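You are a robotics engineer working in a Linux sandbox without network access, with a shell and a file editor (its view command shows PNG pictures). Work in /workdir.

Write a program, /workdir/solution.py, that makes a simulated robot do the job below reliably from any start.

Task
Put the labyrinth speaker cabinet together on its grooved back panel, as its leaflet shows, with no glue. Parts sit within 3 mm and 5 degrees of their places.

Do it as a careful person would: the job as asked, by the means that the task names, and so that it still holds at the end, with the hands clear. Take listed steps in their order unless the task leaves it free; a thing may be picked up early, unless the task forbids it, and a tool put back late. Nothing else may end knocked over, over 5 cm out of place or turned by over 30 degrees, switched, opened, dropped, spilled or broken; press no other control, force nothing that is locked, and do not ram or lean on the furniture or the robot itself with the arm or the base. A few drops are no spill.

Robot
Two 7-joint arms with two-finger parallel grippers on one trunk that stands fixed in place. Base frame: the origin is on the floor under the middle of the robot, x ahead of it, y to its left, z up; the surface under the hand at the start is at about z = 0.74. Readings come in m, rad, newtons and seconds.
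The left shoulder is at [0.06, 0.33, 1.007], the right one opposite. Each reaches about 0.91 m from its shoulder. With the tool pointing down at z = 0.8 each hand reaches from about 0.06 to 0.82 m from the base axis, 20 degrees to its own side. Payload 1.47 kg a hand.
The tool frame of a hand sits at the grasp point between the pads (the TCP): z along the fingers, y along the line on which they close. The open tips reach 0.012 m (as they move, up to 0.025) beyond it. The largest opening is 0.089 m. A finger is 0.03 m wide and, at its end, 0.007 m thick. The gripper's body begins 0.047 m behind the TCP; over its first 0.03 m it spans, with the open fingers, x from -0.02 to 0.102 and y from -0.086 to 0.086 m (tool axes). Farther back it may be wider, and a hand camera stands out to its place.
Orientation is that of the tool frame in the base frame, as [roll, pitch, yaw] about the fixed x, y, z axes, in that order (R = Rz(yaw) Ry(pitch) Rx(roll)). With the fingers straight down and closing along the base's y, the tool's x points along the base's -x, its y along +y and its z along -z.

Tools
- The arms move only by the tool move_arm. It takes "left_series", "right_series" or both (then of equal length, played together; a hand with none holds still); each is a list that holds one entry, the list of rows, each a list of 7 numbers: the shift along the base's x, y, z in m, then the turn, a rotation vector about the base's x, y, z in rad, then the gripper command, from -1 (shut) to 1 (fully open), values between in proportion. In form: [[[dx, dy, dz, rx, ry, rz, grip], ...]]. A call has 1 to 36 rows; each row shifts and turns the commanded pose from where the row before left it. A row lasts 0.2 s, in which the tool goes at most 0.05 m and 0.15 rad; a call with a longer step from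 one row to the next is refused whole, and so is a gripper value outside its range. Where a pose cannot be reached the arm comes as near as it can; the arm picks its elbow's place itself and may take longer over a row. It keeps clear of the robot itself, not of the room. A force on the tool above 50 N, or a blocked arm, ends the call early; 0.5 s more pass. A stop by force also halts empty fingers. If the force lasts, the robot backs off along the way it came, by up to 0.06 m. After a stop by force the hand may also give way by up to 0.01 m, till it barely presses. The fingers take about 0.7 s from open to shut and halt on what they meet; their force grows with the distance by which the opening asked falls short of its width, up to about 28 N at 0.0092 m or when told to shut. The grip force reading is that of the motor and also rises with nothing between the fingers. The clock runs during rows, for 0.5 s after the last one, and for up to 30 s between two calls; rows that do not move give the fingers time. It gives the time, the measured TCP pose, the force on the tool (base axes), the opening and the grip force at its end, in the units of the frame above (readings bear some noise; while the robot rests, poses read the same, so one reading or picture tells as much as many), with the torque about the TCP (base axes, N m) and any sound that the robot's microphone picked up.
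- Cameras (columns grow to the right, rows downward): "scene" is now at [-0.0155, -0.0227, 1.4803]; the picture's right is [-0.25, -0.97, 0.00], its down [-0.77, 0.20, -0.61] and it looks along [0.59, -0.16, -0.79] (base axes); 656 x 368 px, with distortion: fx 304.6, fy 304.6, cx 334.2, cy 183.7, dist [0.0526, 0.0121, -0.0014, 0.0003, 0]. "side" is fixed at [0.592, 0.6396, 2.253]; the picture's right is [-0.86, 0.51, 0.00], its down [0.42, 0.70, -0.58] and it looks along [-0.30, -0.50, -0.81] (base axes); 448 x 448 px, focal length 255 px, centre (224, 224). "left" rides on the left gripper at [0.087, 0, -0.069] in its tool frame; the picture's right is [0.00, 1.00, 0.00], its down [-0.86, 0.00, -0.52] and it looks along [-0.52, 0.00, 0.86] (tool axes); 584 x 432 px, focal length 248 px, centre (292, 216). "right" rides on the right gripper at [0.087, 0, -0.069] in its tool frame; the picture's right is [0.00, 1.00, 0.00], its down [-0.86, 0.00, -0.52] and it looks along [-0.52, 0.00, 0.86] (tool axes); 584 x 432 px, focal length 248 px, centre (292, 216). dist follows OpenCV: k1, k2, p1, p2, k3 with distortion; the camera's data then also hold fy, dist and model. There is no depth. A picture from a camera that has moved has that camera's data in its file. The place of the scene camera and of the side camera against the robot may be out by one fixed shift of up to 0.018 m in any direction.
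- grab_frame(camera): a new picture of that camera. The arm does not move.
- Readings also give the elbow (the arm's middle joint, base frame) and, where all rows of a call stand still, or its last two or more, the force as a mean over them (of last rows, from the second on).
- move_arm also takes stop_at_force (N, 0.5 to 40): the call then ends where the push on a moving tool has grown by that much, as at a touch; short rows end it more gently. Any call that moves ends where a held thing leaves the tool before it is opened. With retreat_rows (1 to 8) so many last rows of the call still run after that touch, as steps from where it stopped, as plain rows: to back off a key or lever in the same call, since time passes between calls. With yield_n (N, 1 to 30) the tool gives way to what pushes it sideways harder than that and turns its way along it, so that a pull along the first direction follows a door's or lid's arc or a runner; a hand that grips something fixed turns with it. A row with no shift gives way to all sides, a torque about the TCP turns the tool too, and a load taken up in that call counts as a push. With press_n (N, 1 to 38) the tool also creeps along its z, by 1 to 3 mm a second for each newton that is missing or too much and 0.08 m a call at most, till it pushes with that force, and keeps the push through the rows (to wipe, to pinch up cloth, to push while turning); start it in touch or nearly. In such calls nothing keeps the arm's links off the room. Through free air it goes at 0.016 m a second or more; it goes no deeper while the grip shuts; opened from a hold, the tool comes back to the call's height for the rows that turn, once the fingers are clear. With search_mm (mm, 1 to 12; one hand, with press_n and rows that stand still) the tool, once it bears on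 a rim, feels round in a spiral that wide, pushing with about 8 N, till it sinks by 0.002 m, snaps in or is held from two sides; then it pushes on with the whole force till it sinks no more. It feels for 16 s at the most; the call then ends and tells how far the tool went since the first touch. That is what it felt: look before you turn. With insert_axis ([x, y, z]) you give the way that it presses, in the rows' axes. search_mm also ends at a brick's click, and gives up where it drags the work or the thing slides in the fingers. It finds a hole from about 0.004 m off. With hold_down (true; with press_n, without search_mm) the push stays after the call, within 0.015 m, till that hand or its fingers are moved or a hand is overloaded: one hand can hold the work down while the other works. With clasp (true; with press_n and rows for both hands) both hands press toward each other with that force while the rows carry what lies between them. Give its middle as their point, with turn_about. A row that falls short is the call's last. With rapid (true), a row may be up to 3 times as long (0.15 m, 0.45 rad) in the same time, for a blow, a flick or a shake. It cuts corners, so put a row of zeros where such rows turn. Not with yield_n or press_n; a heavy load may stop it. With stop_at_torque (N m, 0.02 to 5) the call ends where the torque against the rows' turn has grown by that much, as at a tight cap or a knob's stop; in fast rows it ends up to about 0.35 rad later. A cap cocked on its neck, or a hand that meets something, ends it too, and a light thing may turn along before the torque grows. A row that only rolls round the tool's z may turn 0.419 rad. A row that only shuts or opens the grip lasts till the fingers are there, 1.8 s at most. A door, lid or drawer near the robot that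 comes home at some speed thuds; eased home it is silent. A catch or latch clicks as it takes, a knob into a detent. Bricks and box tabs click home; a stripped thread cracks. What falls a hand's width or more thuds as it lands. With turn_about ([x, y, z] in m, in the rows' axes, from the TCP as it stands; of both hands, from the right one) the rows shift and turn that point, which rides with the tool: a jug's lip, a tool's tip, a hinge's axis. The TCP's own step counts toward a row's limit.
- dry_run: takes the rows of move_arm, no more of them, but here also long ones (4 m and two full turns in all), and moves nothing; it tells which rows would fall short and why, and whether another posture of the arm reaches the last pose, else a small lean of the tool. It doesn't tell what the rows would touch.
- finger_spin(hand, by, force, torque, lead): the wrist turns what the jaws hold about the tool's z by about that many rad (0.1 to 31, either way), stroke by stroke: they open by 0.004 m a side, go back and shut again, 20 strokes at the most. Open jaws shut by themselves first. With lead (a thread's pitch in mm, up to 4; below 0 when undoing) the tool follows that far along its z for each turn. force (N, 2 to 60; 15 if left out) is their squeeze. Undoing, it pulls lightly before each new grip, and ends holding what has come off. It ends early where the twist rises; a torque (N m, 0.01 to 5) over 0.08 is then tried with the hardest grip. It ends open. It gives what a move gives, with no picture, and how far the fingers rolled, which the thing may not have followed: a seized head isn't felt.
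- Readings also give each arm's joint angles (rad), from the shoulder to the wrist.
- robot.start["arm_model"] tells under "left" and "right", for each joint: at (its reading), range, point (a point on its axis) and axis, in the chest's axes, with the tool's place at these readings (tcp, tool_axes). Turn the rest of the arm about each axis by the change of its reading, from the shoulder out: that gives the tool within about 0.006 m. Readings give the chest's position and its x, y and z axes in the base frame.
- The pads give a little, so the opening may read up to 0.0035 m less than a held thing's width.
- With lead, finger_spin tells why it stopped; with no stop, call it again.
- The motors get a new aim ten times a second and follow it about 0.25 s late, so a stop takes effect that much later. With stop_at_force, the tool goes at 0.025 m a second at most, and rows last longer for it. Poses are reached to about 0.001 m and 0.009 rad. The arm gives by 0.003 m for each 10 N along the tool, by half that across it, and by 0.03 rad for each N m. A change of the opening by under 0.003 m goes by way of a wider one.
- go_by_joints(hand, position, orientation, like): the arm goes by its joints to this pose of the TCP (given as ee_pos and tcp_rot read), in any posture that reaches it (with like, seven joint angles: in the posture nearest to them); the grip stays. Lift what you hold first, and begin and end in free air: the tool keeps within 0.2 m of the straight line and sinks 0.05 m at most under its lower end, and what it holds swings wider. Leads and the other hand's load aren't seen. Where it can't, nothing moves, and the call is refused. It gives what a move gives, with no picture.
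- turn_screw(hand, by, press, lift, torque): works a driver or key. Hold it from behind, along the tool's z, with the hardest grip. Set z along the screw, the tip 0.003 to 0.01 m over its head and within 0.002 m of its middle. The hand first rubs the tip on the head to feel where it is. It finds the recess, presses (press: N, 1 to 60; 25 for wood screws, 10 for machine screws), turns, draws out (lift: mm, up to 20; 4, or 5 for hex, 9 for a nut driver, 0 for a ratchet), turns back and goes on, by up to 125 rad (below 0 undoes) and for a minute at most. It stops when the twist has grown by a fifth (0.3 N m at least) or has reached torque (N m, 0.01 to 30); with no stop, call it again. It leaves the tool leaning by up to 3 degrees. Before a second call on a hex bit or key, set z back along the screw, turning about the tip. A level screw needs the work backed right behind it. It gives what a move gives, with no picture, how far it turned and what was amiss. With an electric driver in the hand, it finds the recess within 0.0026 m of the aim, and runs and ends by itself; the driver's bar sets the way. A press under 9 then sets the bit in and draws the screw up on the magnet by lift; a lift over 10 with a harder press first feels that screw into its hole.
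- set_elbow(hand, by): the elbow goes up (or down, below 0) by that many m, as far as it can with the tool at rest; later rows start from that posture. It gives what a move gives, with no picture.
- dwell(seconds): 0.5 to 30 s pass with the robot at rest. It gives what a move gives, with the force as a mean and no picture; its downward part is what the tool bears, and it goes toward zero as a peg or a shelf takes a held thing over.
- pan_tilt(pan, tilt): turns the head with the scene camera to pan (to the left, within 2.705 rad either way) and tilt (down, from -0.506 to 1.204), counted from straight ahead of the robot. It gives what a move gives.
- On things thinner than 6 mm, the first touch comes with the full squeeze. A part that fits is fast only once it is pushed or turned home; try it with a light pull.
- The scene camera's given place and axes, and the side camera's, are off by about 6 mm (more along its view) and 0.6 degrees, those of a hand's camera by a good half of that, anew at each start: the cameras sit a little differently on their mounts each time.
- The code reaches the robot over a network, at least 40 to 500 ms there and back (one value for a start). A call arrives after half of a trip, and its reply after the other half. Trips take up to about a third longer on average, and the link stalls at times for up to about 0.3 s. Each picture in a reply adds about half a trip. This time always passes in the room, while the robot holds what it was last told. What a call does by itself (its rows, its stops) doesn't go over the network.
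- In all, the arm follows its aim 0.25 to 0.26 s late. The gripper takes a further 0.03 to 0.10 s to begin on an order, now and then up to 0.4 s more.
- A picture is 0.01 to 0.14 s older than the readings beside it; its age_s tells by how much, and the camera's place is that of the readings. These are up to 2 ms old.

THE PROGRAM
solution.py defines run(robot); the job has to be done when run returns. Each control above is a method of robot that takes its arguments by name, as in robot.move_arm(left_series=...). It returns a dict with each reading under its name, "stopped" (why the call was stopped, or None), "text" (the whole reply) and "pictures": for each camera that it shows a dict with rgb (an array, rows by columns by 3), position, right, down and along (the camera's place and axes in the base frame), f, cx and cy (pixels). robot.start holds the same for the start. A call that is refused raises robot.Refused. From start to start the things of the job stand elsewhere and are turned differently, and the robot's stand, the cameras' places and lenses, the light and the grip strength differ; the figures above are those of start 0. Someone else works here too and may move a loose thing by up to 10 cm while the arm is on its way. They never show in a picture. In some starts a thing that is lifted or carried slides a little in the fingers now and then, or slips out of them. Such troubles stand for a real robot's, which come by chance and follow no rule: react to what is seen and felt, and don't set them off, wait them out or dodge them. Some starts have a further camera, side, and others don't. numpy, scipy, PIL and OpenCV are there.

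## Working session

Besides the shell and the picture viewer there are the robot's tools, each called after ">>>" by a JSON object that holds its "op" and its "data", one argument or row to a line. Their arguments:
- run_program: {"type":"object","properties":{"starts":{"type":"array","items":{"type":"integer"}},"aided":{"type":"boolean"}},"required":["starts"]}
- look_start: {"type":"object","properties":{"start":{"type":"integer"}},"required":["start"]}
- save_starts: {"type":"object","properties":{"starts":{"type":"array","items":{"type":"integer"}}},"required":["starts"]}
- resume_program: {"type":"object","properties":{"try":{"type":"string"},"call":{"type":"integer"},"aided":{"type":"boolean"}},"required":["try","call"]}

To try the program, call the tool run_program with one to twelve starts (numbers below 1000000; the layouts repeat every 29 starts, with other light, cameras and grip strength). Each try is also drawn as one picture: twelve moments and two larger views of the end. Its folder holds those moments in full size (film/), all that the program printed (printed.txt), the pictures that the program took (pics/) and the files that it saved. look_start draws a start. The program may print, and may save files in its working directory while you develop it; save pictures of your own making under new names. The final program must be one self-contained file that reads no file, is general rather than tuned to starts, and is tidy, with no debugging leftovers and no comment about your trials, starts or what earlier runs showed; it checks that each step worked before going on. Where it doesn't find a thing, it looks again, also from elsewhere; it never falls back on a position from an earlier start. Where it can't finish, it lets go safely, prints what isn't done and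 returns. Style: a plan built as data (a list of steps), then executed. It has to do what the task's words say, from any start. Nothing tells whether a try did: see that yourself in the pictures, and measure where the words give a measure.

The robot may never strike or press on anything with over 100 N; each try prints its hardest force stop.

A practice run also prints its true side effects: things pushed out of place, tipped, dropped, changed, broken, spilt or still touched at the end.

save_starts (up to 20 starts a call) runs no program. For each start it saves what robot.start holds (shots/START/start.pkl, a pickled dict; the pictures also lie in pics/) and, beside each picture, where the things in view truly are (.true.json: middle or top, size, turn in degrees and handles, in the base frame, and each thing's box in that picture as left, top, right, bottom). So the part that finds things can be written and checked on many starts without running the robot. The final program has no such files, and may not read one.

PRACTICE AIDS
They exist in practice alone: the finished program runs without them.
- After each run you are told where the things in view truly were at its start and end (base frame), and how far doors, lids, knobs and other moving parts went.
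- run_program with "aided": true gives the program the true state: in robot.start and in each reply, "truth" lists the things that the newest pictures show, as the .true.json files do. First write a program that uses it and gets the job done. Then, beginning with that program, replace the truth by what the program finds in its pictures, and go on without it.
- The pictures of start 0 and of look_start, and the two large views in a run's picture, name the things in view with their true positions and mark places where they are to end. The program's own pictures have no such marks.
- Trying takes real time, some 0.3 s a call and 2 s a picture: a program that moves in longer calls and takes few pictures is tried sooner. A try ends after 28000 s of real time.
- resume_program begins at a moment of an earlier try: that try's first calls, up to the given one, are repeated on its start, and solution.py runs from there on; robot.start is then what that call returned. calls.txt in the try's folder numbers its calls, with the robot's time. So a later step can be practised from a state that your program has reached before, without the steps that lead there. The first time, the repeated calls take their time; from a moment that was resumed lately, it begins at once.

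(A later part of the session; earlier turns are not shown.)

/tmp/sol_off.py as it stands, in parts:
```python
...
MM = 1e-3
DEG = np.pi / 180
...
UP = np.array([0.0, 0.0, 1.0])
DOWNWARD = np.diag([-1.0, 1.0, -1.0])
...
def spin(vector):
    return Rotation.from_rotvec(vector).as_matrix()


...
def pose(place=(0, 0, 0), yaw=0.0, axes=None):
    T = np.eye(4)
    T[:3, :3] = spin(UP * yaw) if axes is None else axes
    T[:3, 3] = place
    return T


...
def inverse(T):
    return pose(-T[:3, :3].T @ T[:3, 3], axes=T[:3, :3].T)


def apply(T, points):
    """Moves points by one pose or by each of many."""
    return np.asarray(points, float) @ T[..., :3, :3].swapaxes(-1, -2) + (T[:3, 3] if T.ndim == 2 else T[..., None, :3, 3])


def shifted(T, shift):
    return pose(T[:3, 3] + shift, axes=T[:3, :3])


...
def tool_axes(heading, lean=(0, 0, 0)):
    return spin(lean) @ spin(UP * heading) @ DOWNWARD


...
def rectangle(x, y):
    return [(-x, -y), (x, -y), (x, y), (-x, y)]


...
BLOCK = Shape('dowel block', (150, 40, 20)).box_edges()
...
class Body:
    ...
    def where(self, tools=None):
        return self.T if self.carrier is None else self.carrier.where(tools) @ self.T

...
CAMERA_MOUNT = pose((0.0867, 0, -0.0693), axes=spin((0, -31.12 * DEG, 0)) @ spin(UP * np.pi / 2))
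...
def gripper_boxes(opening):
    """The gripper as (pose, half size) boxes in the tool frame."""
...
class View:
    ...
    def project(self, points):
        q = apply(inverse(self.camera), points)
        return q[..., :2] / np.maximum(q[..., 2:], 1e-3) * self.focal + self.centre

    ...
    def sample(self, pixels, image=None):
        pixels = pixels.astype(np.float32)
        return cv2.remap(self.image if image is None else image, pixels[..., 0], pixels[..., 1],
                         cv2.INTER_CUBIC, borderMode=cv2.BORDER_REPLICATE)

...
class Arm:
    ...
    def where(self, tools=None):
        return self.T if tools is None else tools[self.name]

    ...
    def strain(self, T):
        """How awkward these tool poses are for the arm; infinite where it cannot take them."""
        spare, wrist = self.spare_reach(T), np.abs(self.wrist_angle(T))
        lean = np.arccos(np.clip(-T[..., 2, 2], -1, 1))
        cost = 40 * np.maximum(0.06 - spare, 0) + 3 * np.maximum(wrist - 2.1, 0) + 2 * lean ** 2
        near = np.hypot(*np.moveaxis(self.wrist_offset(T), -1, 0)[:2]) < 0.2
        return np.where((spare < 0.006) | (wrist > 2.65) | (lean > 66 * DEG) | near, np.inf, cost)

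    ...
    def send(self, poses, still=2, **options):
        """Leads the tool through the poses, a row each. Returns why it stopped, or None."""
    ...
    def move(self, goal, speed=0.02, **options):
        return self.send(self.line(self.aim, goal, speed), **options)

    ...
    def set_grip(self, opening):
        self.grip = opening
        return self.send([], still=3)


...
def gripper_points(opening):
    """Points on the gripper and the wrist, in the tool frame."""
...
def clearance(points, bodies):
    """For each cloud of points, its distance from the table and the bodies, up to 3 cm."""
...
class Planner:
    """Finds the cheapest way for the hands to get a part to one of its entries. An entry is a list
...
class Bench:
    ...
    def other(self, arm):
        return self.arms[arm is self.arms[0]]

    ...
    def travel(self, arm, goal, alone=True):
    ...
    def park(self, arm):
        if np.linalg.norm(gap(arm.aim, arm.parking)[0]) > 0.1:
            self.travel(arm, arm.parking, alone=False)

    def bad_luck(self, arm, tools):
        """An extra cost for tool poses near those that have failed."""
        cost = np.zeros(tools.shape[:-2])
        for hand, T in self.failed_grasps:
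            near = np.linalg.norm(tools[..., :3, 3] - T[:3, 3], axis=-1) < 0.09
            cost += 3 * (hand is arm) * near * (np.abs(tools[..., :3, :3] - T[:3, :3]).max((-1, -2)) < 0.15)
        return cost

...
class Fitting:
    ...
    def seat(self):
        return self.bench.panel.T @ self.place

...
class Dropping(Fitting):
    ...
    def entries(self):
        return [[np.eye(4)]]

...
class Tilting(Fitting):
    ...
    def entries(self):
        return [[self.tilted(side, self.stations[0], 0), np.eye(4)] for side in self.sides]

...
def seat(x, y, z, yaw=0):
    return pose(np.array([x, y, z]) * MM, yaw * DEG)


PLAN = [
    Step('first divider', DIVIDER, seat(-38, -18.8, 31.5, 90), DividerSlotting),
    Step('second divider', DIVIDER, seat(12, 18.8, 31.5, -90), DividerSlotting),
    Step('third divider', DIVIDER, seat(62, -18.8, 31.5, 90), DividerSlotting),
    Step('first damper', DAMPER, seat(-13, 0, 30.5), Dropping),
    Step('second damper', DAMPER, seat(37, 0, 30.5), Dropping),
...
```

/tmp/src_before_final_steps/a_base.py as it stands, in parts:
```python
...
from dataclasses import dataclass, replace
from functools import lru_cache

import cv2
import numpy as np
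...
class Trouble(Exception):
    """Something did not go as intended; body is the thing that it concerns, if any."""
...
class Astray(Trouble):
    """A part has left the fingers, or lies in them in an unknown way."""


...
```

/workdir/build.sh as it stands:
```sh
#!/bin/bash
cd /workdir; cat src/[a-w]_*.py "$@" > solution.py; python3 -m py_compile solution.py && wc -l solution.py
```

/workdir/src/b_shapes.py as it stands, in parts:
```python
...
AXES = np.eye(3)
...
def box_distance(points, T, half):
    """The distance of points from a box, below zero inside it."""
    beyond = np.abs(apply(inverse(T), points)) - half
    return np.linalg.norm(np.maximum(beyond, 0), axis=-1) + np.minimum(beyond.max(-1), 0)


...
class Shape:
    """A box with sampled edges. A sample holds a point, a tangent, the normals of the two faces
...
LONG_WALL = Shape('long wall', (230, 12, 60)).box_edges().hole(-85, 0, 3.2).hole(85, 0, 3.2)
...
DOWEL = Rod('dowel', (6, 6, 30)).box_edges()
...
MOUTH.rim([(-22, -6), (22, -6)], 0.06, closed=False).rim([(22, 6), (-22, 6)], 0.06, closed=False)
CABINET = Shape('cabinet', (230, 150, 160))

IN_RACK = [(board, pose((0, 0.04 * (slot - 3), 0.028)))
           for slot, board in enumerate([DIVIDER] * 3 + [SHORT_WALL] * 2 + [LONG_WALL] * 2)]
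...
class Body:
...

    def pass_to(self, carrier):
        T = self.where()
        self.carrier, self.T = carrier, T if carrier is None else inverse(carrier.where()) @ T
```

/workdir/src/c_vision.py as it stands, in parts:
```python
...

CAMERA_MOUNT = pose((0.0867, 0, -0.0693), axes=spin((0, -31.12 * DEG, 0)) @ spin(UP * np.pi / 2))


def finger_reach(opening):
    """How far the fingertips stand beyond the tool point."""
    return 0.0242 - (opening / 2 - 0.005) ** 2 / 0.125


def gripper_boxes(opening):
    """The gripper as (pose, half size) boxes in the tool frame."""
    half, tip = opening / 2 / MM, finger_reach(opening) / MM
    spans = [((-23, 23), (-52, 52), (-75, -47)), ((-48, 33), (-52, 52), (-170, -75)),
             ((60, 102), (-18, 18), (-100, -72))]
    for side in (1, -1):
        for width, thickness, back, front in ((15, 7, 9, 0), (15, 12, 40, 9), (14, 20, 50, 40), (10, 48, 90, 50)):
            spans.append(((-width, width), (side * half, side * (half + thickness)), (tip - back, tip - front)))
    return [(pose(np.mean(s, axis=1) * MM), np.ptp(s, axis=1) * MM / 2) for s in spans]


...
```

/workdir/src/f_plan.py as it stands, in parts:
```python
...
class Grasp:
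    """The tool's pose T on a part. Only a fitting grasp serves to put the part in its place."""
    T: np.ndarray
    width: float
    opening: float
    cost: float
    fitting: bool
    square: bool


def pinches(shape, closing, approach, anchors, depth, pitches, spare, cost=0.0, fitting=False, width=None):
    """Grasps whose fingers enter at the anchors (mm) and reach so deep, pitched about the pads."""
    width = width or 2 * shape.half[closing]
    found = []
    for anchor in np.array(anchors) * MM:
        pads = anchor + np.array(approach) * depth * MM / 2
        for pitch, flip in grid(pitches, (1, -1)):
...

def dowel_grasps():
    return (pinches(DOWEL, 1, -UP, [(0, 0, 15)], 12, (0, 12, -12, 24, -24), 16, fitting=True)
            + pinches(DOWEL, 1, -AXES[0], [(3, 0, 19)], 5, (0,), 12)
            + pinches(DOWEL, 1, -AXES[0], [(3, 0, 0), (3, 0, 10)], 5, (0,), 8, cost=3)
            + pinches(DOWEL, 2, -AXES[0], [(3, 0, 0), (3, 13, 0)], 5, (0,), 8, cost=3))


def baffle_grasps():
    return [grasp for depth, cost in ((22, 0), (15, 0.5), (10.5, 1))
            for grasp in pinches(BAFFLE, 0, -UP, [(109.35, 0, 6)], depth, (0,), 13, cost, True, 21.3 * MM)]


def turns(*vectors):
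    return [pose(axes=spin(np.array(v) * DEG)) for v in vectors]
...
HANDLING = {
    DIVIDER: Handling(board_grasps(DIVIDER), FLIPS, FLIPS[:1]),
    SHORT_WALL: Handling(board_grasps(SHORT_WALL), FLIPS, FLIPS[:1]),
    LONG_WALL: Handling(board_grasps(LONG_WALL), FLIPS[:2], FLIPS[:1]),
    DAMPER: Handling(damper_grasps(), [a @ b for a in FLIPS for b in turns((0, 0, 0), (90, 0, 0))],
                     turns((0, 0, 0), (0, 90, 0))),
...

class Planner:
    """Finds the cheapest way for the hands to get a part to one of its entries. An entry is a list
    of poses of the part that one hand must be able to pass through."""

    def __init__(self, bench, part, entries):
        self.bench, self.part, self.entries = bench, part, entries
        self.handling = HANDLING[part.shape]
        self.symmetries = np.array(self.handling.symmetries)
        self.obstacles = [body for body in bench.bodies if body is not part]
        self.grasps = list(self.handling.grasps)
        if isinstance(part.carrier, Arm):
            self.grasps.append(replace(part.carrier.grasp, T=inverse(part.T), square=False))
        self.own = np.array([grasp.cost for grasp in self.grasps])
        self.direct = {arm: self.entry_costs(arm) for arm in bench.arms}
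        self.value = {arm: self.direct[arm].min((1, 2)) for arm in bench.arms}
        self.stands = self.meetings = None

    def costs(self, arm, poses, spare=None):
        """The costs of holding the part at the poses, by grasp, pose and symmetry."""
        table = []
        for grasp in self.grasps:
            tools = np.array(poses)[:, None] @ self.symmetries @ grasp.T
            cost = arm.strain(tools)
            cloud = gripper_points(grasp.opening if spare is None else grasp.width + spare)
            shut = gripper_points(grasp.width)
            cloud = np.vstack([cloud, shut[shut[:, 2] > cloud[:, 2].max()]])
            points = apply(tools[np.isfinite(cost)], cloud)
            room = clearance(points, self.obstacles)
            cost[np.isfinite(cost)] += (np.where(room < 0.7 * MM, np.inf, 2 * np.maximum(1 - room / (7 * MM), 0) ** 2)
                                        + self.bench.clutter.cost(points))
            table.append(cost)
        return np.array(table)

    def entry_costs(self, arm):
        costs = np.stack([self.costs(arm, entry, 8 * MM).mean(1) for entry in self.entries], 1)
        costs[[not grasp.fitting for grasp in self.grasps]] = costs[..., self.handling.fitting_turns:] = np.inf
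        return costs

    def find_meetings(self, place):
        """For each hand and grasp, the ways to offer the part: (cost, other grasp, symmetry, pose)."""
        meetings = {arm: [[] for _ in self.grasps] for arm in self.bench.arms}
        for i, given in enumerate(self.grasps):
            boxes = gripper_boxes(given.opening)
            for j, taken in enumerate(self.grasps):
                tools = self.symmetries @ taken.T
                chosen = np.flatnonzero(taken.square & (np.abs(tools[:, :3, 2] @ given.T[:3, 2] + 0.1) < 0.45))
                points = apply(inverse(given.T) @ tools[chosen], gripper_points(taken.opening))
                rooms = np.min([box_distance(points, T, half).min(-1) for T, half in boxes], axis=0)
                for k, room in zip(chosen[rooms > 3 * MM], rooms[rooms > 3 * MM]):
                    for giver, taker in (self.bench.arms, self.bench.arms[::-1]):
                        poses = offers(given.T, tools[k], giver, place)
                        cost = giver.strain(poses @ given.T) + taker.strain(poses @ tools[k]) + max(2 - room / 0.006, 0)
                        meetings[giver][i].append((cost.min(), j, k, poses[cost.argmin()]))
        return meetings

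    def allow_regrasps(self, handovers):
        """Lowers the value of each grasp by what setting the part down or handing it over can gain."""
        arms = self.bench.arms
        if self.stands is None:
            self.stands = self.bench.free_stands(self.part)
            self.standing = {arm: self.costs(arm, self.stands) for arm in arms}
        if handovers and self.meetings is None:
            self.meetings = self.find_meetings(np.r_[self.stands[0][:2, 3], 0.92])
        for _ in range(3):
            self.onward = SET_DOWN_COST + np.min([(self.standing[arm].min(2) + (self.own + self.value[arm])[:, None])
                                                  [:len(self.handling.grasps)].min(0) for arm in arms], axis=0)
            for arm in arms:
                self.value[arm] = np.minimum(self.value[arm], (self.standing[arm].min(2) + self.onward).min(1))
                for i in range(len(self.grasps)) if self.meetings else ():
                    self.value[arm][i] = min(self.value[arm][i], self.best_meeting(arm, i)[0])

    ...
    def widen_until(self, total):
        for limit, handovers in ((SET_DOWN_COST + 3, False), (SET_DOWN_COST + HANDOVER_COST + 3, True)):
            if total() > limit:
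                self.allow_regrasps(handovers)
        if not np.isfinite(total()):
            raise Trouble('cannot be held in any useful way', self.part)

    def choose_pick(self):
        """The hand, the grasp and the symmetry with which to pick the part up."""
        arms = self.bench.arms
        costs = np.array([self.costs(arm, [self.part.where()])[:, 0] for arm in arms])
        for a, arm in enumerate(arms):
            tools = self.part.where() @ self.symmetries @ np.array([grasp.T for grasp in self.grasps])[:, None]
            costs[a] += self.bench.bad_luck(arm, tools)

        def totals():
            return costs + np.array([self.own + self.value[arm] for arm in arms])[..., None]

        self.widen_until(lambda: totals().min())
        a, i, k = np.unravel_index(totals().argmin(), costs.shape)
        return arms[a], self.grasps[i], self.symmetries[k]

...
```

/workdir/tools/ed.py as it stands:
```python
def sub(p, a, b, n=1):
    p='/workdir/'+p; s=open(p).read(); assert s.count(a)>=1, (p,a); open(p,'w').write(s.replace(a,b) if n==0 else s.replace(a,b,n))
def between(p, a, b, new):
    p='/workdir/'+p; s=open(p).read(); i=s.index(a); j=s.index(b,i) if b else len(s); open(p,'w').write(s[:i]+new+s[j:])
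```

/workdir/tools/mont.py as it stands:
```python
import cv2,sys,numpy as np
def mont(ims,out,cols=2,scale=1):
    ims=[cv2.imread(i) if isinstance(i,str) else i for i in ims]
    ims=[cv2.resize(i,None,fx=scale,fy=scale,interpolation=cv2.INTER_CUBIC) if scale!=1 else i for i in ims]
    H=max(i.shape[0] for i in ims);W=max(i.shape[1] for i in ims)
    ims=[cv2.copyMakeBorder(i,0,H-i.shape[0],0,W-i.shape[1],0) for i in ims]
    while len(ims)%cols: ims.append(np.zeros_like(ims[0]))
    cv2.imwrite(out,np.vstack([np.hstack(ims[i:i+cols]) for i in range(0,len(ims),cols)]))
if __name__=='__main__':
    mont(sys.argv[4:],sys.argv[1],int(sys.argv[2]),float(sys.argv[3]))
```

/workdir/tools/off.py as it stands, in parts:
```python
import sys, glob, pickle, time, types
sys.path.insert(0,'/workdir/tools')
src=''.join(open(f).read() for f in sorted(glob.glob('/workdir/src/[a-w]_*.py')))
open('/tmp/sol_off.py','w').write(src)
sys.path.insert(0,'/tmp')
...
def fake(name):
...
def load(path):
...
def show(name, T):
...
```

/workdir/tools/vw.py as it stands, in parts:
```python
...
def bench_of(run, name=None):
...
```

```bash
cd /workdir && cat > exp/q1.py <<'E'
import sys; sys.path.insert(0,'/workdir/tools')
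from vw import *
import warnings; warnings.simplefilter('ignore')
b=bench_of('021_start30','state_0361_10.pkl'); part=b.bodies[-1]
part.T=pose((.7241,-.29274,.743),axes=Rotation.from_euler('xyz',[84.74,-90,0],degrees=True).as_matrix())
for x in b.bodies: show(x.shape.name,x.where())
blk=[x for x in b.bodies if x.shape is BLOCK][0]
print(apply(inverse(blk.T),apply(part.T,[(0,0,-.015),(0,0,.015)]))*1e3)
step=PLAN[10]; f=step.fitting(b,part,step)
P=Planner(b,part,[[f.seat()@T for T in e] for e in f.entries()])
for arm in b.arms[1:]:
  for i,g in enumerate(P.grasps):
    tools=part.T@P.symmetries@g.T; st=arm.strain(tools)
    cloud=gripper_points(g.opening); shut=gripper_points(g.width); cloud=np.vstack([cloud, shut[shut[:, 2] > cloud[:, 2].max()]])
    room=clearance(apply(tools,cloud),P.obstacles)
    ok=np.isfinite(st)
    print(i,g.T[:3,3]*1e3,g.width,ok.sum(),np.sort(room[ok])[::-1][:4]*1e3)
E
python3 exp/q1.py; python3 tools/vw.py 021_start30 59r 60r 61r 58r
```

```text
back panel [479.47 -98.51 747.5 ] [  -0.     -0.   -132.74]
baffle [ 564.69 -375.83  774.  ] [  -0.     -0.   -122.46]
baffle rest [ 567.15 -371.92  754.  ] [  -0.     -0.   -122.44]
rack [605.14 255.65 750.  ] [  0.   0. -90.]
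divider [491.26 -58.06 779.01] [  0.11   0.08 -42.71]
divider [ 485.25 -120.39  778.99] [ -0.04  -0.02 137.23]
divider [ 423.44 -131.33  779.  ] [  0.03   0.01 -42.69]
short wall [553.63 -18.57 779.01] [ -0.03   0.1  -42.68]
short wall [ 405.84 -178.72  778.99] [  0.01   0.   137.23]
long wall [428.14 -51.41 779.06] [-0.09  0.09 47.21]
long wall [ 530.34 -145.34  778.99] [  -0.09    0.04 -132.79]
dowel block [ 755.11 -283.47  750.  ] [ 0.   -0.   82.51]
dowel [485.92  10.61 807.7 ] [  -0.     -0.   -132.74]
dowel [ 757.41 -265.59  764.  ] [-0.01  0.   82.51]
dowel [ 762.2  -229.95  764.  ] [-0.   -0.   82.51]
damper [ 454.03 -125.88  777.91] [  -0.      0.06 -132.64]
damper [488.27 -89.48 777.9 ] [  -0.      0.06 -132.98]
dowel [ 724.1  -292.74  743.  ] [ 84.74 -90.     0.  ]
[[  1.76  30.12  -7.  ]
 [-28.22  28.96  -7.  ]]
0 [ 0.    0.   27.17] 0.006 0 []
1 [ 0.    0.   27.17] 0.006 0 []
2 [ 3.78  0.   26.77] 0.006 0 []
3 [ 3.78  0.   26.77] 0.006 0 []
4 [-3.78  0.   26.77] 0.006 0 []
5 [-3.78  0.   26.77] 0.006 0 []
6 [ 7.39  0.   25.6 ] 0.006 1 [-53.51]
7 [ 7.39  0.   25.6 ] 0.006 1 [-13.14]
8 [-7.39  0.   25.6 ] 0.006 1 [-13.14]
9 [-7.39  0.   25.6 ] 0.006 1 [-53.51]
10 [22.17  0.   19.  ] 0.006 6 [-6.65 -6.65 -9.9  -9.9 ]
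11 [22.17  0.   19.  ] 0.006 6 [-6.65 -6.65 -9.9  -9.9 ]
12 [22.17  0.    0.  ] 0.006 6 [ -5.73  -5.73 -10.   -10.  ]
13 [22.17  0.    0.  ] 0.006 6 [ -5.73  -5.73 -10.   -10.  ]
14 [22.17  0.   10.  ] 0.006 6 [ -5.73  -5.73  -9.64 -10.  ]
15 [22.17  0.   10.  ] 0.006 6 [ -5.73  -5.73  -9.64 -10.  ]
16 [21.4  0.   0. ] 0.03 3 [ -6.23  -6.65 -10.99]
17 [21.4  0.   0. ] 0.03 3 [ -6.23  -6.65 -10.99]
18 [21.4 13.   0. ] 0.03 3 [ -0.82 -12.73 -22.25]
19 [21.4 13.   0. ] 0.03 3 [-4.58 -8.48 -9.23]
```

View /workdir/view/m0.png

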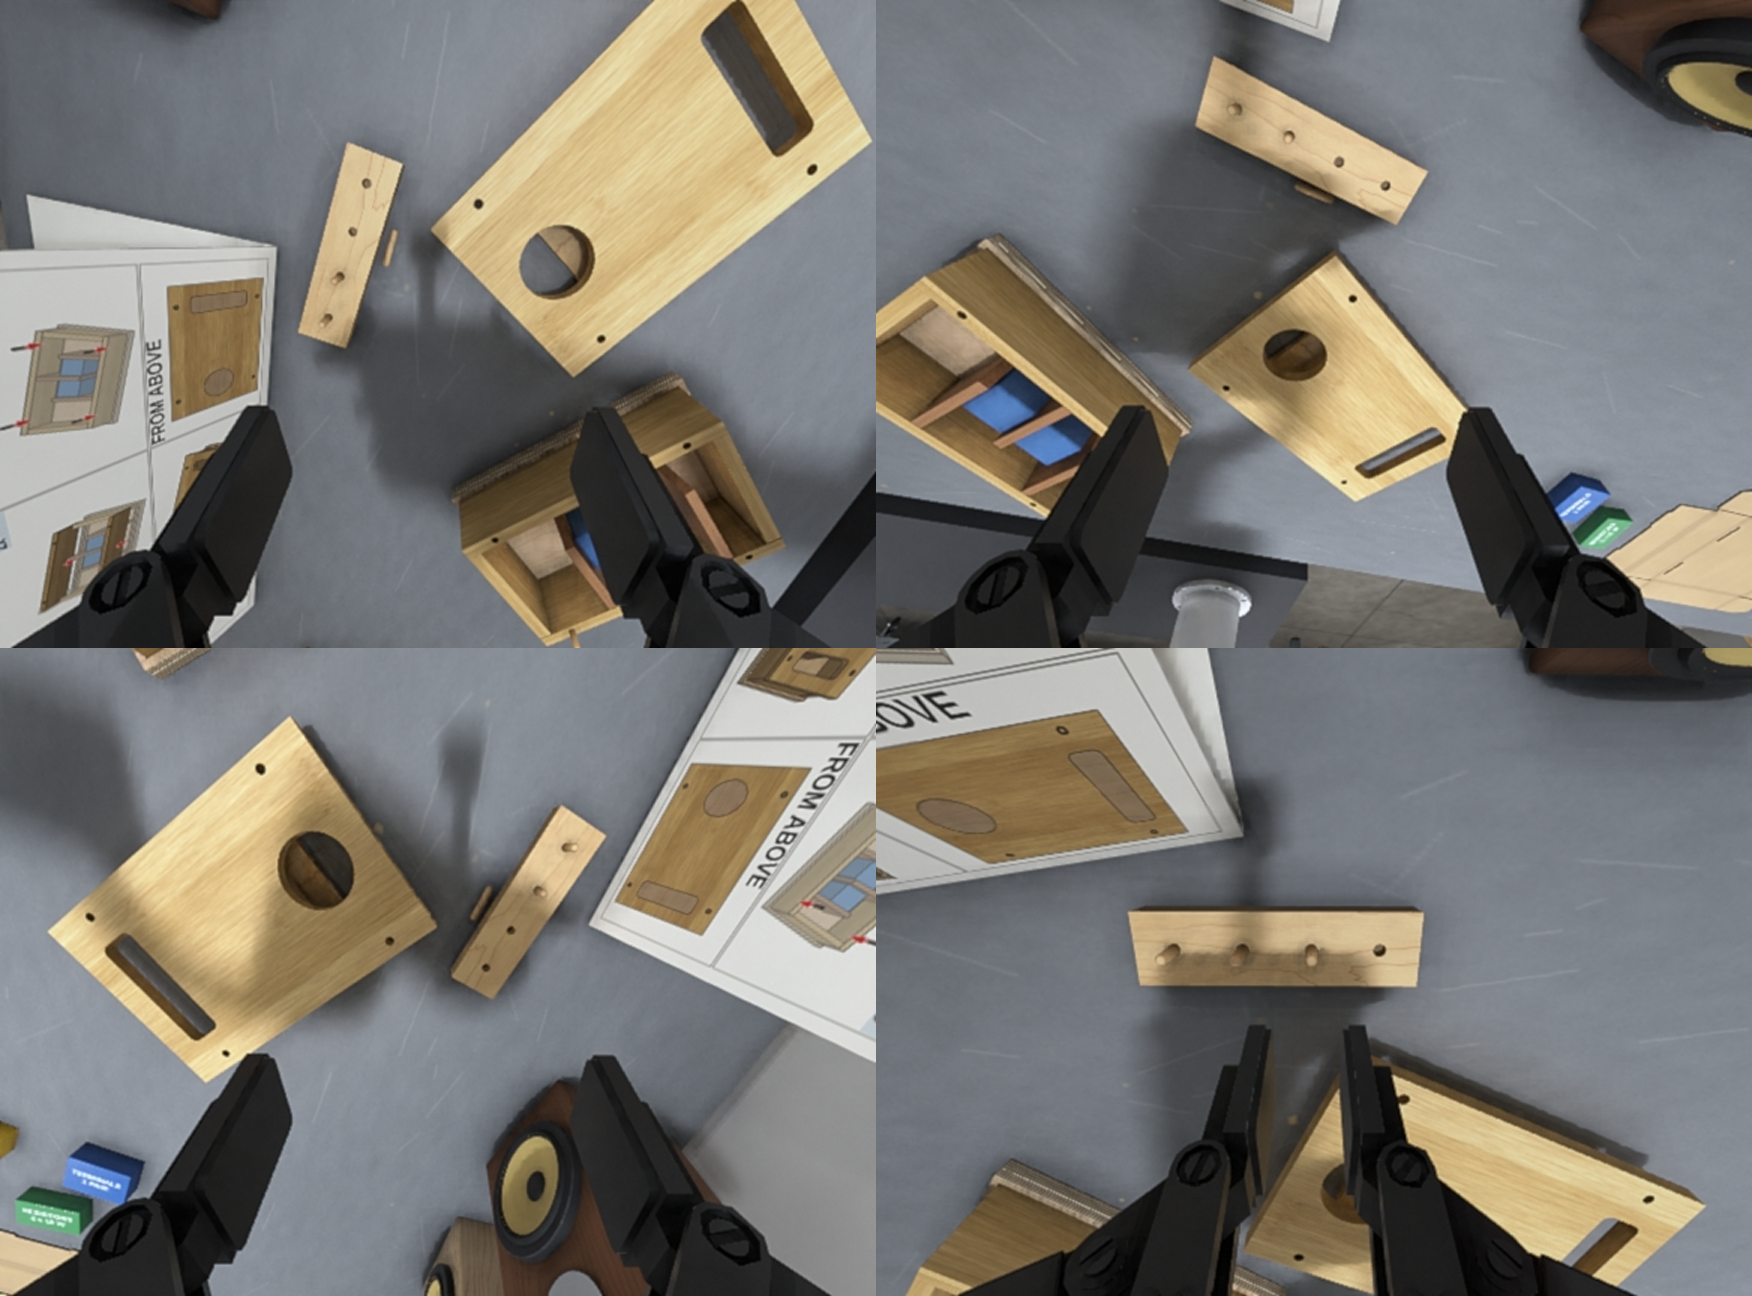

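```bash
cd /workdir && grep -n -A6 "hand over" runs/021_start31/log.txt | cut -c1-200 | head -20; cat tools/dev.py | head -60; cat tools/ed.py; grep -h -B3 "RECOVER Astray" runs/02[01]*/log.txt runs/01[0-9]*/log.txt | cut -c1-260 | sed -E 's/ +/ /g' | grep -E "left the|RECOVER" | head -20
```

```text
163:[ 321   549s  635r]  move hand over [480.  293.  885.2] [ -0.   59.9 -90. ] value 17.7
164-[ 325   568s  657r]     go_by_joints right {} [480.7 139.4 979.8] [179.5 -59.9  90.4] F [-1.1 -0.4 -0.2] op 30.1 [] [-0.4  0.7  1.3  2.1  0.7  0.3 -1.6]
165-[ 329   572s  662r]   hold long wall v[56, 57] moved [0.2 0.1 0. ] [ 0.1 -0.4 -0. ]  sup 0.87
166-[ 334   580s  672r]   holds 12.1 F [0.  0.2 0.1] q [ 0.   1.   1.1  1.8  0.6  0.  -1.7]
167-[ 336   583s  677r]  move enter 0 value 0.6
168-[ 341   594s  695r]   hold long wall v[58] moved [-1.5  0.2 -0. ] [ 0.1 -2.7  0. ]  sup 0.62
169-[ 341   594s  695r]   fit back panel v[58] r5 sup 0.85/697 moved [0.4 0.2 0. ] [-0.   0.   0.1] -> [586.8 -82.1 747.5] [ -0.   -0.  -88.9]
import sys, os, pickle, time
import numpy as np, cv2
def draw(view, bodies, others=None, scale=2, ns=None):
    im=cv2.resize(np.clip(view.image,0,255).astype(np.uint8)[...,::-1],None,fx=scale,fy=scale,interpolation=cv2.INTER_CUBIC).copy()
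    for b in bodies:
        pts,pix,nor,br=view.visible_edges(b,bodies if others is None else others)
        if not len(pts): continue
        off,f=view.find_edges(pix,nor,br,1.5)
        for p,o,k in zip(pix,off,f):
            q=(p+.5)*scale-.5
            cv2.circle(im,(int(round(q[0]*16)),int(round(q[1]*16))),14,(0,255,0) if k and abs(o)<.8 else (0,0,255),-1,cv2.LINE_AA,4)
    return im
def sub(p, a, b, n=1):
    p='/workdir/'+p; s=open(p).read(); assert s.count(a)>=1, (p,a); open(p,'w').write(s.replace(a,b) if n==0 else s.replace(a,b,n))
def between(p, a, b, new):
    p='/workdir/'+p; s=open(p).read(); i=s.index(a); j=s.index(b,i) if b else len(s); open(p,'w').write(s[:i]+new+s[j:])
[ 953 1721s 2107r] RECOVER Astray the baffle has moved in the fingers
[ 352 604s 683r] move_arm right {} [-78.7 360.7 51.2] [ -0.2 0.4 -54.8] F [0.1 0.3 0. ] op 0.0 ['stopped in row 9 (right hand): the held thing left the tool; the comma'] 
[ 352 604s 683r] RECOVER Astray the dowel has left the fingers
[ 304 510s 589r] move_arm left {} [-268.5 6. 82.3] [-0.5 -0.1 19.3] F [ 0.1 -3.2 0. ] op 0.3 ['stopped in row 8 (left hand): the held thing left the tool; the comman'] 
[ 304 510s 589r] RECOVER Astray the long wall has left the fingers
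[ 554 934s 1122r] RECOVER Astray the dowel is not in its hole
[ 312 559s 587r] move_arm right {} [ 1.2 -0.2 37.5] [-0. 16. 0.2] F [-0.4 0.5 0.1] op 0.1 ['heard: thud', 'stopped in row 27 (right hand): the held thing left the tool; the comm'] 
[ 312 559s 587r] RECOVER Astray the dowel has left the fingers
```

```bash
cd /workdir && cat > exp/fing.py <<'E'


def run(robot):
    import pickle
    b = Bench(robot); L, R = b.arms
    b.park(L)
    R.grip = 0
    b.travel(R, pose((0.5, -0.08, 1.0), axes=tool_axes(90 * DEG)), alone=False)
    out = []
    cam = spin((-90 * DEG, 0, 0)) @ spin((0, 0, np.pi))
    axes = spin(UP * 90 * DEG) @ spin((0, -45 * DEG, 0)) @ DOWNWARD
    C = pose(axes=axes) @ CAMERA_MOUNT
    print(C[:3, 2])
    T = pose(np.array([0.5, -0.08, 1.02]) - C[:3, 2] * 0.24 - C[:3, 3], axes=axes)
    print(T)
    b.travel(L, shifted(T, (0, 0.1, 0)), alone=False); L.move(T)
    for g in (0, 0.014, 0.038, 0.076):
        R.set_grip(g); R.send([], still=3)
        p = robot.grab_frame(camera='left')['pictures']['left']
        out.append(dict(arm='left', picture=p, T={a.name: a.T for a in b.arms}, opening={a.name: a.opening for a in b.arms}))
    pickle.dump(out, open('f.pkl', 'wb'))
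E
./build.sh exp/fing.py; python3 - <<'E'
import sys; sys.path.insert(0,'/workdir/tools')
from off import *
for s in (45,-45):
  for h in (90,-90):
    axes = spin(UP * h * DEG) @ spin((0, s * DEG, 0)) @ DOWNWARD
    C = pose(axes=axes) @ CAMERA_MOUNT; T=pose(np.array([0.5, -0.08, 1.02]) - C[:3, 2] * 0.24 - C[:3, 3], axes=axes)
    print(s,h,C[:3,2],axes[:,2],T[:3,3],fake('left').strain(T))
E
```

```text
1958 solution.py
45 90 [-0.   -0.24 -0.97] [-0.   -0.71 -0.71] [ 0.5  -0.01  1.14] 1.23370055013617
45 -90 [-0.    0.24 -0.97] [-0.    0.71 -0.71] [ 0.5  -0.15  1.14] inf
-45 90 [ 0.    0.97 -0.24] [ 0.    0.71 -0.71] [ 0.5  -0.2   1.09] inf
-45 -90 [ 0.   -0.97 -0.24] [ 0.   -0.71 -0.71] [0.5  0.04 1.09] 1.23370055013617
```

```bash
cd /workdir && sed -i 's/axes = spin(UP \* 90 \* DEG) @ spin((0, -45/axes = spin(UP * -90 * DEG) @ spin((0, -45/' exp/fing.py && ./build.sh exp/fing.py
```

```text
1958 solution.py
```

>>> {"op": "run_program", "data": {
  "starts": [0]
}}

```text
start 0: the program ran to its end; ended at 34 s after 21 calls; force stops 0; side effects: none; picture: runs/024_start0/film.png
truly, at the start (base frame, m): grooved back panel middle [0.498, -0.093, 0.747], turned -26.0 degrees; long wall middle [0.781, 0.288, 0.778], turned -68.0 degrees; long wall middle [0.744, 0.274, 0.778], turned -68.0 degrees; short wall middle [0.706, 0.259, 0.778], turned -68.0 degrees; short wall middle [0.669, 0.244, 0.778], turned -68.0 degrees; walnut divider middle [0.632, 0.229, 0.778], turned -68.0 degrees; walnut divider middle [0.595, 0.215, 0.778], turned -68.0 degrees; walnut divider middle [0.558, 0.2, 0.778], turned -68.0 degrees; foam damper middle [0.735, 0.003, 0.763], turned 159.0 degrees; foam damper middle [0.514, 0.1, 0.763], turned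 -142.0 degrees; short dowel middle [0.756, -0.167, 0.764], turned -106.0 degrees; short dowel middle [0.746, -0.202, 0.764], turned -106.0 degrees; short dowel middle [0.735, -0.236, 0.764], turned -106.0 degrees; short dowel middle [0.725, -0.271, 0.764], turned -106.0 degrees; bamboo baffle middle [0.589, -0.308, 0.774], turned -84.0 degrees; panel rest middle [0.588, -0.303, 0.754], turned -84.0 degrees
truly, at the end (base frame, m): grooved back panel middle [0.498, -0.093, 0.747], turned -26.0 degrees; long wall middle [0.781, 0.288, 0.778], turned -68.0 degrees; long wall middle [0.744, 0.274, 0.778], turned -68.0 degrees; short wall middle [0.706, 0.259, 0.778], turned -68.0 degrees; short wall middle [0.669, 0.244, 0.778], turned -68.0 degrees; walnut divider middle [0.632, 0.229, 0.778], turned -68.0 degrees; walnut divider middle [0.595, 0.215, 0.778], turned -68.0 degrees; walnut divider middle [0.558, 0.2, 0.778], turned -68.0 degrees; foam damper middle [0.735, 0.003, 0.763], turned 159.0 degrees; foam damper middle [0.514, 0.1, 0.763], turned -142.0 degrees; short dowel middle [0.756, -0.167, 0.764], turned -106.0 degrees; short dowel middle [0.746, -0.202, 0.764], turned -106.0 degrees; short dowel middle [0.735, -0.236, 0.764], turned -106.0 degrees; short dowel middle [0.725, -0.271, 0.764], turned -106.0 degrees; bamboo baffle middle [0.589, -0.308, 0.774], turned -84.0 degrees; panel rest middle [0.588, -0.303, 0.754], turned -84.0 degrees
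[ 2.15560964e-16 -9.70800278e-01 -2.39889184e-01]
[[-1.57009246e-16  1.00000000e+00  1.57009246e-16  5.00000000e-01]
 [ 7.07106781e-01  2.22044605e-16 -7.07106781e-01  4.26834088e-02]
 [-7.07106781e-01  0.00000000e+00 -7.07106781e-01  1.08987706e+00]
 [ 0.00000000e+00  0.00000000e+00  0.00000000e+00  1.00000000e+00]]
```

```bash
cd /workdir && cat > exp/fing2.py <<'E'
import sys; sys.path.insert(0,'/workdir/tools')
from off import *
arms,views=load('/workdir/runs/024_start0/f.pkl'); es=pickle.load(open('/workdir/runs/024_start0/f.pkl','rb'))
ims=[]
for v,e in zip(views,es):
    op=e['opening']['right']; T=v.tools['right']; S=4
    ys=np.arange(-100,100,1/S); zs=np.arange(-130,40,1/S)
    Y,Z=np.meshgrid(ys,zs); P=np.stack([np.full(Y.shape,-10.),Y,Z],-1)*MM
    im=v.sample(v.project(apply(T,P.reshape(-1,3))).reshape(*Y.shape,2)); im=(255*(np.clip(im,0,255)/255)**.55).astype(np.uint8)[...,::-1].copy()
    for B,h in gripper_boxes(op):
        if B[0,3]>.05: continue
        a=(B[1:3,3]-h[1:])/MM; b=(B[1:3,3]+h[1:])/MM
        cv2.rectangle(im,(int((a[0]+100)*S),int((a[1]+130)*S)),(int((b[0]+100)*S),int((b[1]+130)*S)),(0,0,255),1)
    ims.append(im)
mont(ims,'/workdir/view/m0.png',2)
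E
python3 exp/fing2.py
```

```text
(no output)
```

View /workdir/view/m0.png

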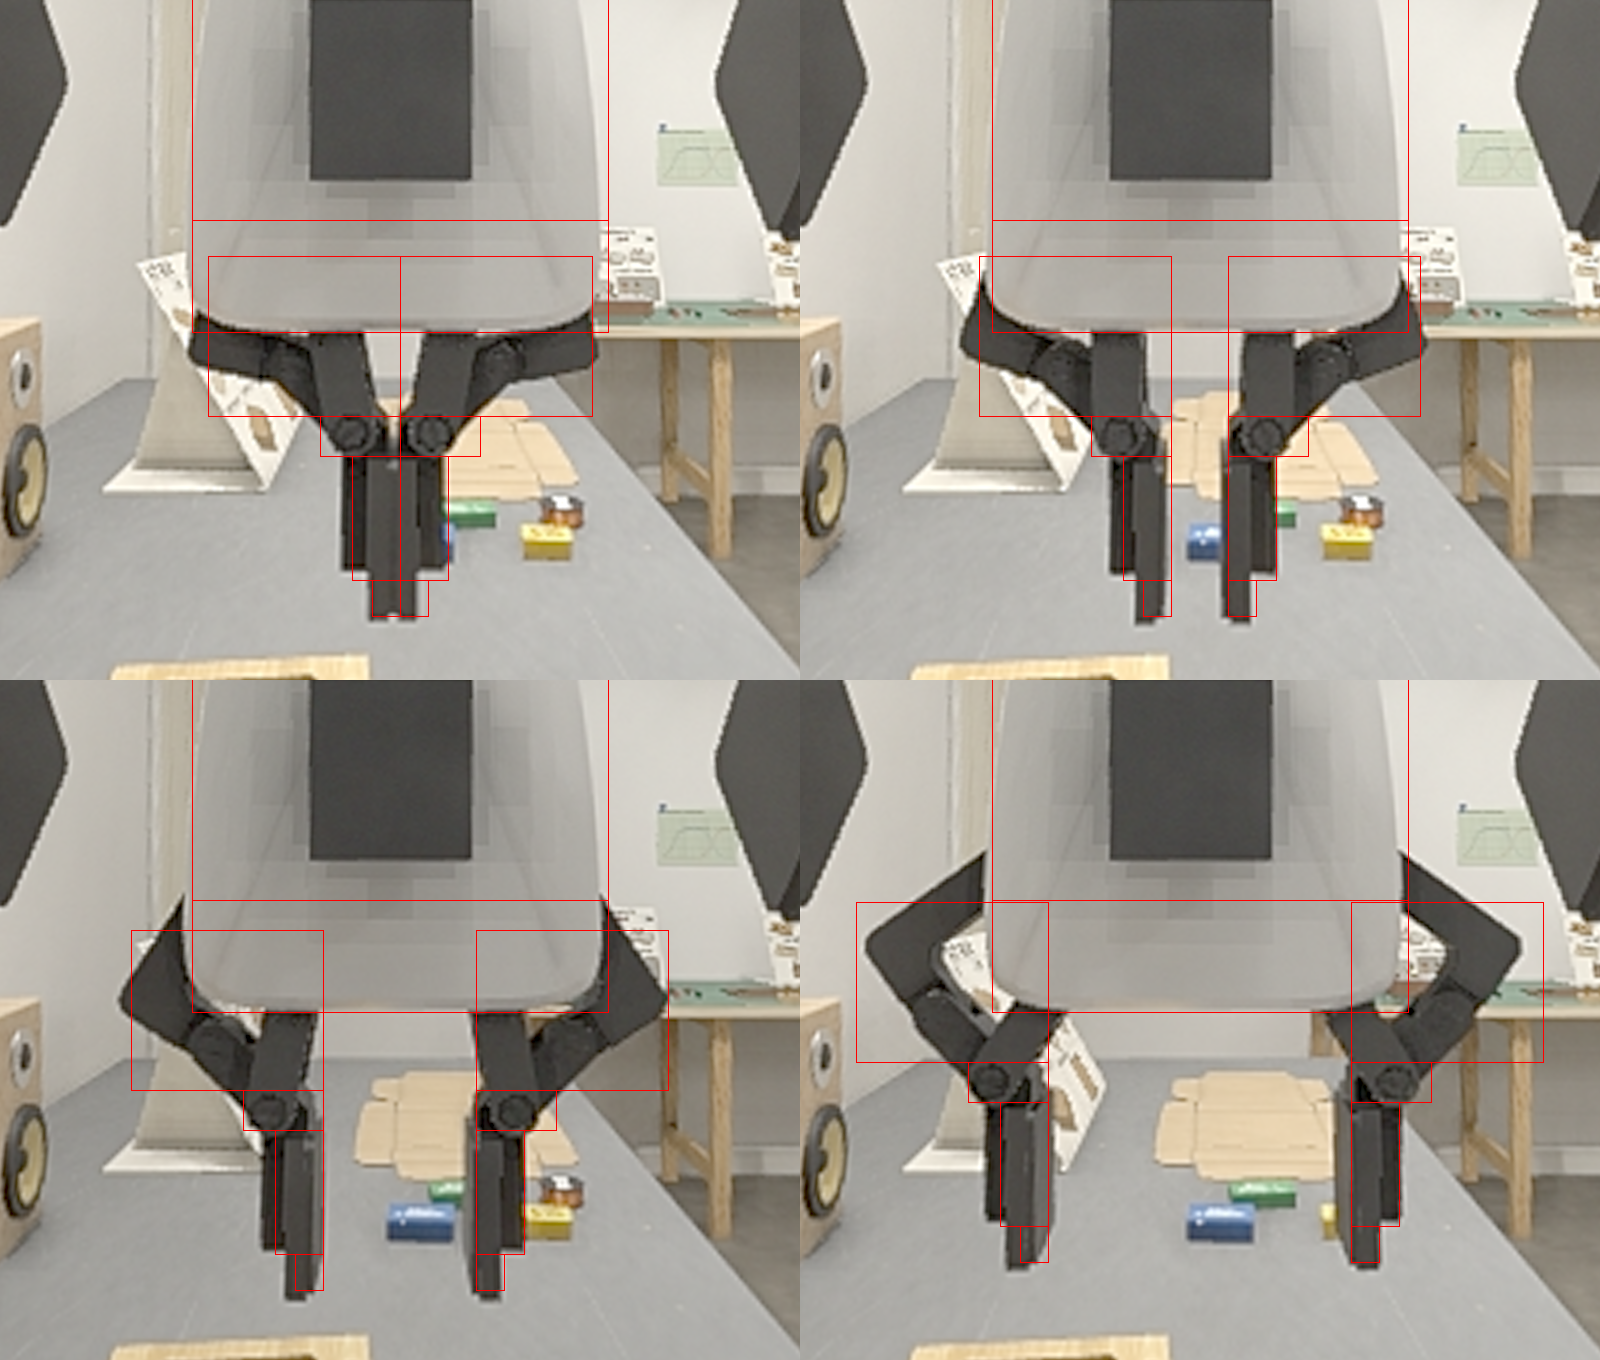

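```bash
cd /workdir && cat > /tmp/e1.py <<'E'
import sys; sys.path.insert(0,'/workdir/tools')
from ed import *
sub('src/a_base.py','from functools import lru_cache\n','from functools import lru_cache\nfrom itertools import combinations\n')
sub('src/a_base.py','''    """A part has left the fingers, or lies in them in an unknown way."""
''','''    """A thing is not where it was thought to be, and has to be looked for."""


class Blocked(Trouble):
    """The fingers cannot get at a part."""
''')
sub('src/c_vision.py','''def finger_reach(opening):''','''# A finger from its tip back: half its width, its thickness, and from where to where behind the tip (mm).
FINGER = ((15, 7, 0, 10), (15, 12.5, 10, 40), (14, 19, 40, 51), (10, 24, 51, 57), (10, 49, 57, 90))


def finger_reach(opening):''')
sub('src/c_vision.py','''@ spin(UP * np.pi / 2))


# A finger''','''@ spin(UP * np.pi / 2))
# A finger''')
sub('src/c_vision.py','''        for width, thickness, back, front in ((15, 7, 9, 0), (15, 12, 40, 9), (14, 20, 50, 40), (10, 48, 90, 50)):
''','''        for width, thickness, front, back in FINGER:
''')
sub('src/b_shapes.py','''CABINET = Shape('cabinet', (230, 150, 160))
''','''CABINET = Shape('cabinet', (230, 150, 160))
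CLEARING = Shape('clearing', (110, 110, 200))
''')
# grasps
sub('src/f_plan.py','''    """The tool's pose T on a part. Only a fitting grasp serves to put the part in its place."""''',
'''    """The tool's pose T on a part. Only a fitting grasp serves to put the part in its place, and only
    a square one to take it over. A part that is gripped askew may stay wider by the slack."""''')
sub('src/f_plan.py','''    square: bool

''','''    square: bool
    slack: float = 0.0

    def hand(self, opening):
        """Points on the hand while it closes from this opening."""
        points, shut = gripper_points(opening), gripper_points(self.width)
        return np.vstack([points, shut[shut[:, 2] > points[:, 2].max()]])

''')
between('src/f_plan.py','def dowel_grasps():','def baffle_grasps','''def dowel_grasps():
    grasps = pinches(DOWEL, 1, -UP, [(0, 0, 15)], 12, (0, 12, -12, 24, -24), 16, fitting=True)
    grasps += pinches(DOWEL, 1, -AXES[0], [(3, 0, 19)], 5, (0,), 12)
    grasps += pinches(DOWEL, 2, -AXES[0], [(3, 0, 0), (3, 7, 0), (3, 13.5, 0)], 5, (0,), 8, cost=3)
    across = pinches(DOWEL, 1, -AXES[0], [(3, 0, 0), (3, 0, 10)], 5, (0,), 8, cost=3)
    for grasp, skew in [(grasp, skew * DEG) for grasp in across[:2] for skew in (15, -15, 30, -30, 50, -50, 70, -70)]:
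        slack = 0.03 * abs(np.sin(skew)) + 0.006 * (np.cos(skew) - 1)
        T = grasp.T @ pose(yaw=skew) @ pose((0.017 - 0.015 * np.cos(skew), 0, 0))
        grasps.append(replace(grasp, T=T, opening=grasp.opening + slack, cost=5 + abs(skew), square=False, slack=slack))
    return grasps + across


''')
between('src/f_plan.py','class Planner:','    def find_meetings','''class Planner:
    """Finds the cheapest way for the hands to get a part to one of its entries. An entry is a list
    of poses of the part that one hand must be able to pass through, with a fitting grasp if so asked."""

    def __init__(self, bench, part, entries, fitting=True):
        self.bench, self.part = bench, part
        self.handling = HANDLING[part.shape]
        self.symmetries = np.array(self.handling.symmetries)
        self.obstacles = [body for body in bench.bodies if part not in (body, body.carrier)
                          and not (body.shape is DOWEL and part.shape is LONG_WALL and part.encloses(body))]
        self.grasps = list(self.handling.grasps)
        if isinstance(part.carrier, Arm):
            self.grasps.append(replace(part.carrier.grasp, T=inverse(part.T), square=False))
        self.own = np.array([grasp.cost for grasp in self.grasps])
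        self.direct = {arm: self.entry_costs(arm, entries, fitting) for arm in bench.arms}
        self.value = {arm: self.direct[arm].min((1, 2)) for arm in bench.arms}
        self.stands = self.meetings = None

    def costs(self, arm, poses, spare=None, fitting=False):
        """The costs of holding the part at the poses, by grasp, pose and symmetry."""
        table = []
        for grasp in self.grasps:
            tools = np.array(poses)[:, None] @ self.symmetries @ grasp.T
            cost = arm.strain(tools)
            if fitting:
                cost[:, self.handling.fitting_turns * grasp.fitting:] = np.inf
            usable = np.isfinite(cost)
            if usable.any():
                points = apply(tools[usable], grasp.hand(grasp.opening if spare is None else grasp.width + spare))
                room = clearance(points, self.obstacles)
                cost[usable] += (np.where(room < 0.7 * MM, np.inf, 2 * np.maximum(1 - room / (7 * MM), 0) ** 2)
                                 + self.bench.clutter.cost(points))
            table.append(cost)
        return np.array(table)

    def entry_costs(self, arm, entries, fitting):
        return np.stack([self.costs(arm, entry, 8 * MM, fitting).mean(1) for entry in entries], 1)

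    def pick_costs(self):
        """The costs of picking the part up, by hand, grasp and symmetry."""
        tools = self.part.where() @ self.symmetries @ np.array([grasp.T for grasp in self.grasps])[:, None]
        return np.array([self.costs(arm, [self.part.where()])[:, 0] + self.bench.bad_luck(arm, tools)
                         for arm in self.bench.arms]) + self.own[:, None]

    def in_the_way(self):
        """The fewest other parts that have to go, from the top down, before the part can be picked up."""
        everything, points = self.obstacles, apply(self.part.where(), self.part.shape.skin)
        near = [b for b in everything if b.shape in HANDLING and box_distance(points, b.where(), b.shape.half).min() < 0.06]
        for count in range(4):
            options = []
            for group in combinations(near, count):
                self.obstacles = [body for body in everything if body not in group]
                options.append((self.pick_costs().min() + sum(8 * b.shape.half[0] for b in group), group))
            cost, group = min(options, key=lambda option: option[0], default=(np.inf, ()))
            if np.isfinite(cost):
                return sorted(group, key=lambda b: -b.where()[2, 3])
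        raise Astray('lies where the fingers cannot get at it', self.part)

''')
between('src/f_plan.py','''        arms = self.bench.arms
        costs = np.array([self.costs(arm, [self.part.where()])''','''        self.widen_until(lambda: totals().min())''','''        arms, costs = self.bench.arms, self.pick_costs()
        if not np.isfinite(costs.min()):
            raise Blocked('is hemmed in', self.part)

        def totals():
            return costs + np.array([self.value[arm] for arm in arms])[..., None]

''')
sub('src/f_plan.py',"raise Trouble('cannot be held in any useful way', self.part)","raise Blocked('cannot be held in any useful way', self.part)")
sub('src/b_shapes.py','''    def pass_to(self, carrier):''','''    def encloses(self, other):
        return box_distance(other.where()[:3, 3], self.where(), self.shape.half) < MM

    def pass_to(self, carrier):''')
E
python3 /tmp/e1.py
```

```text
(no output)
```

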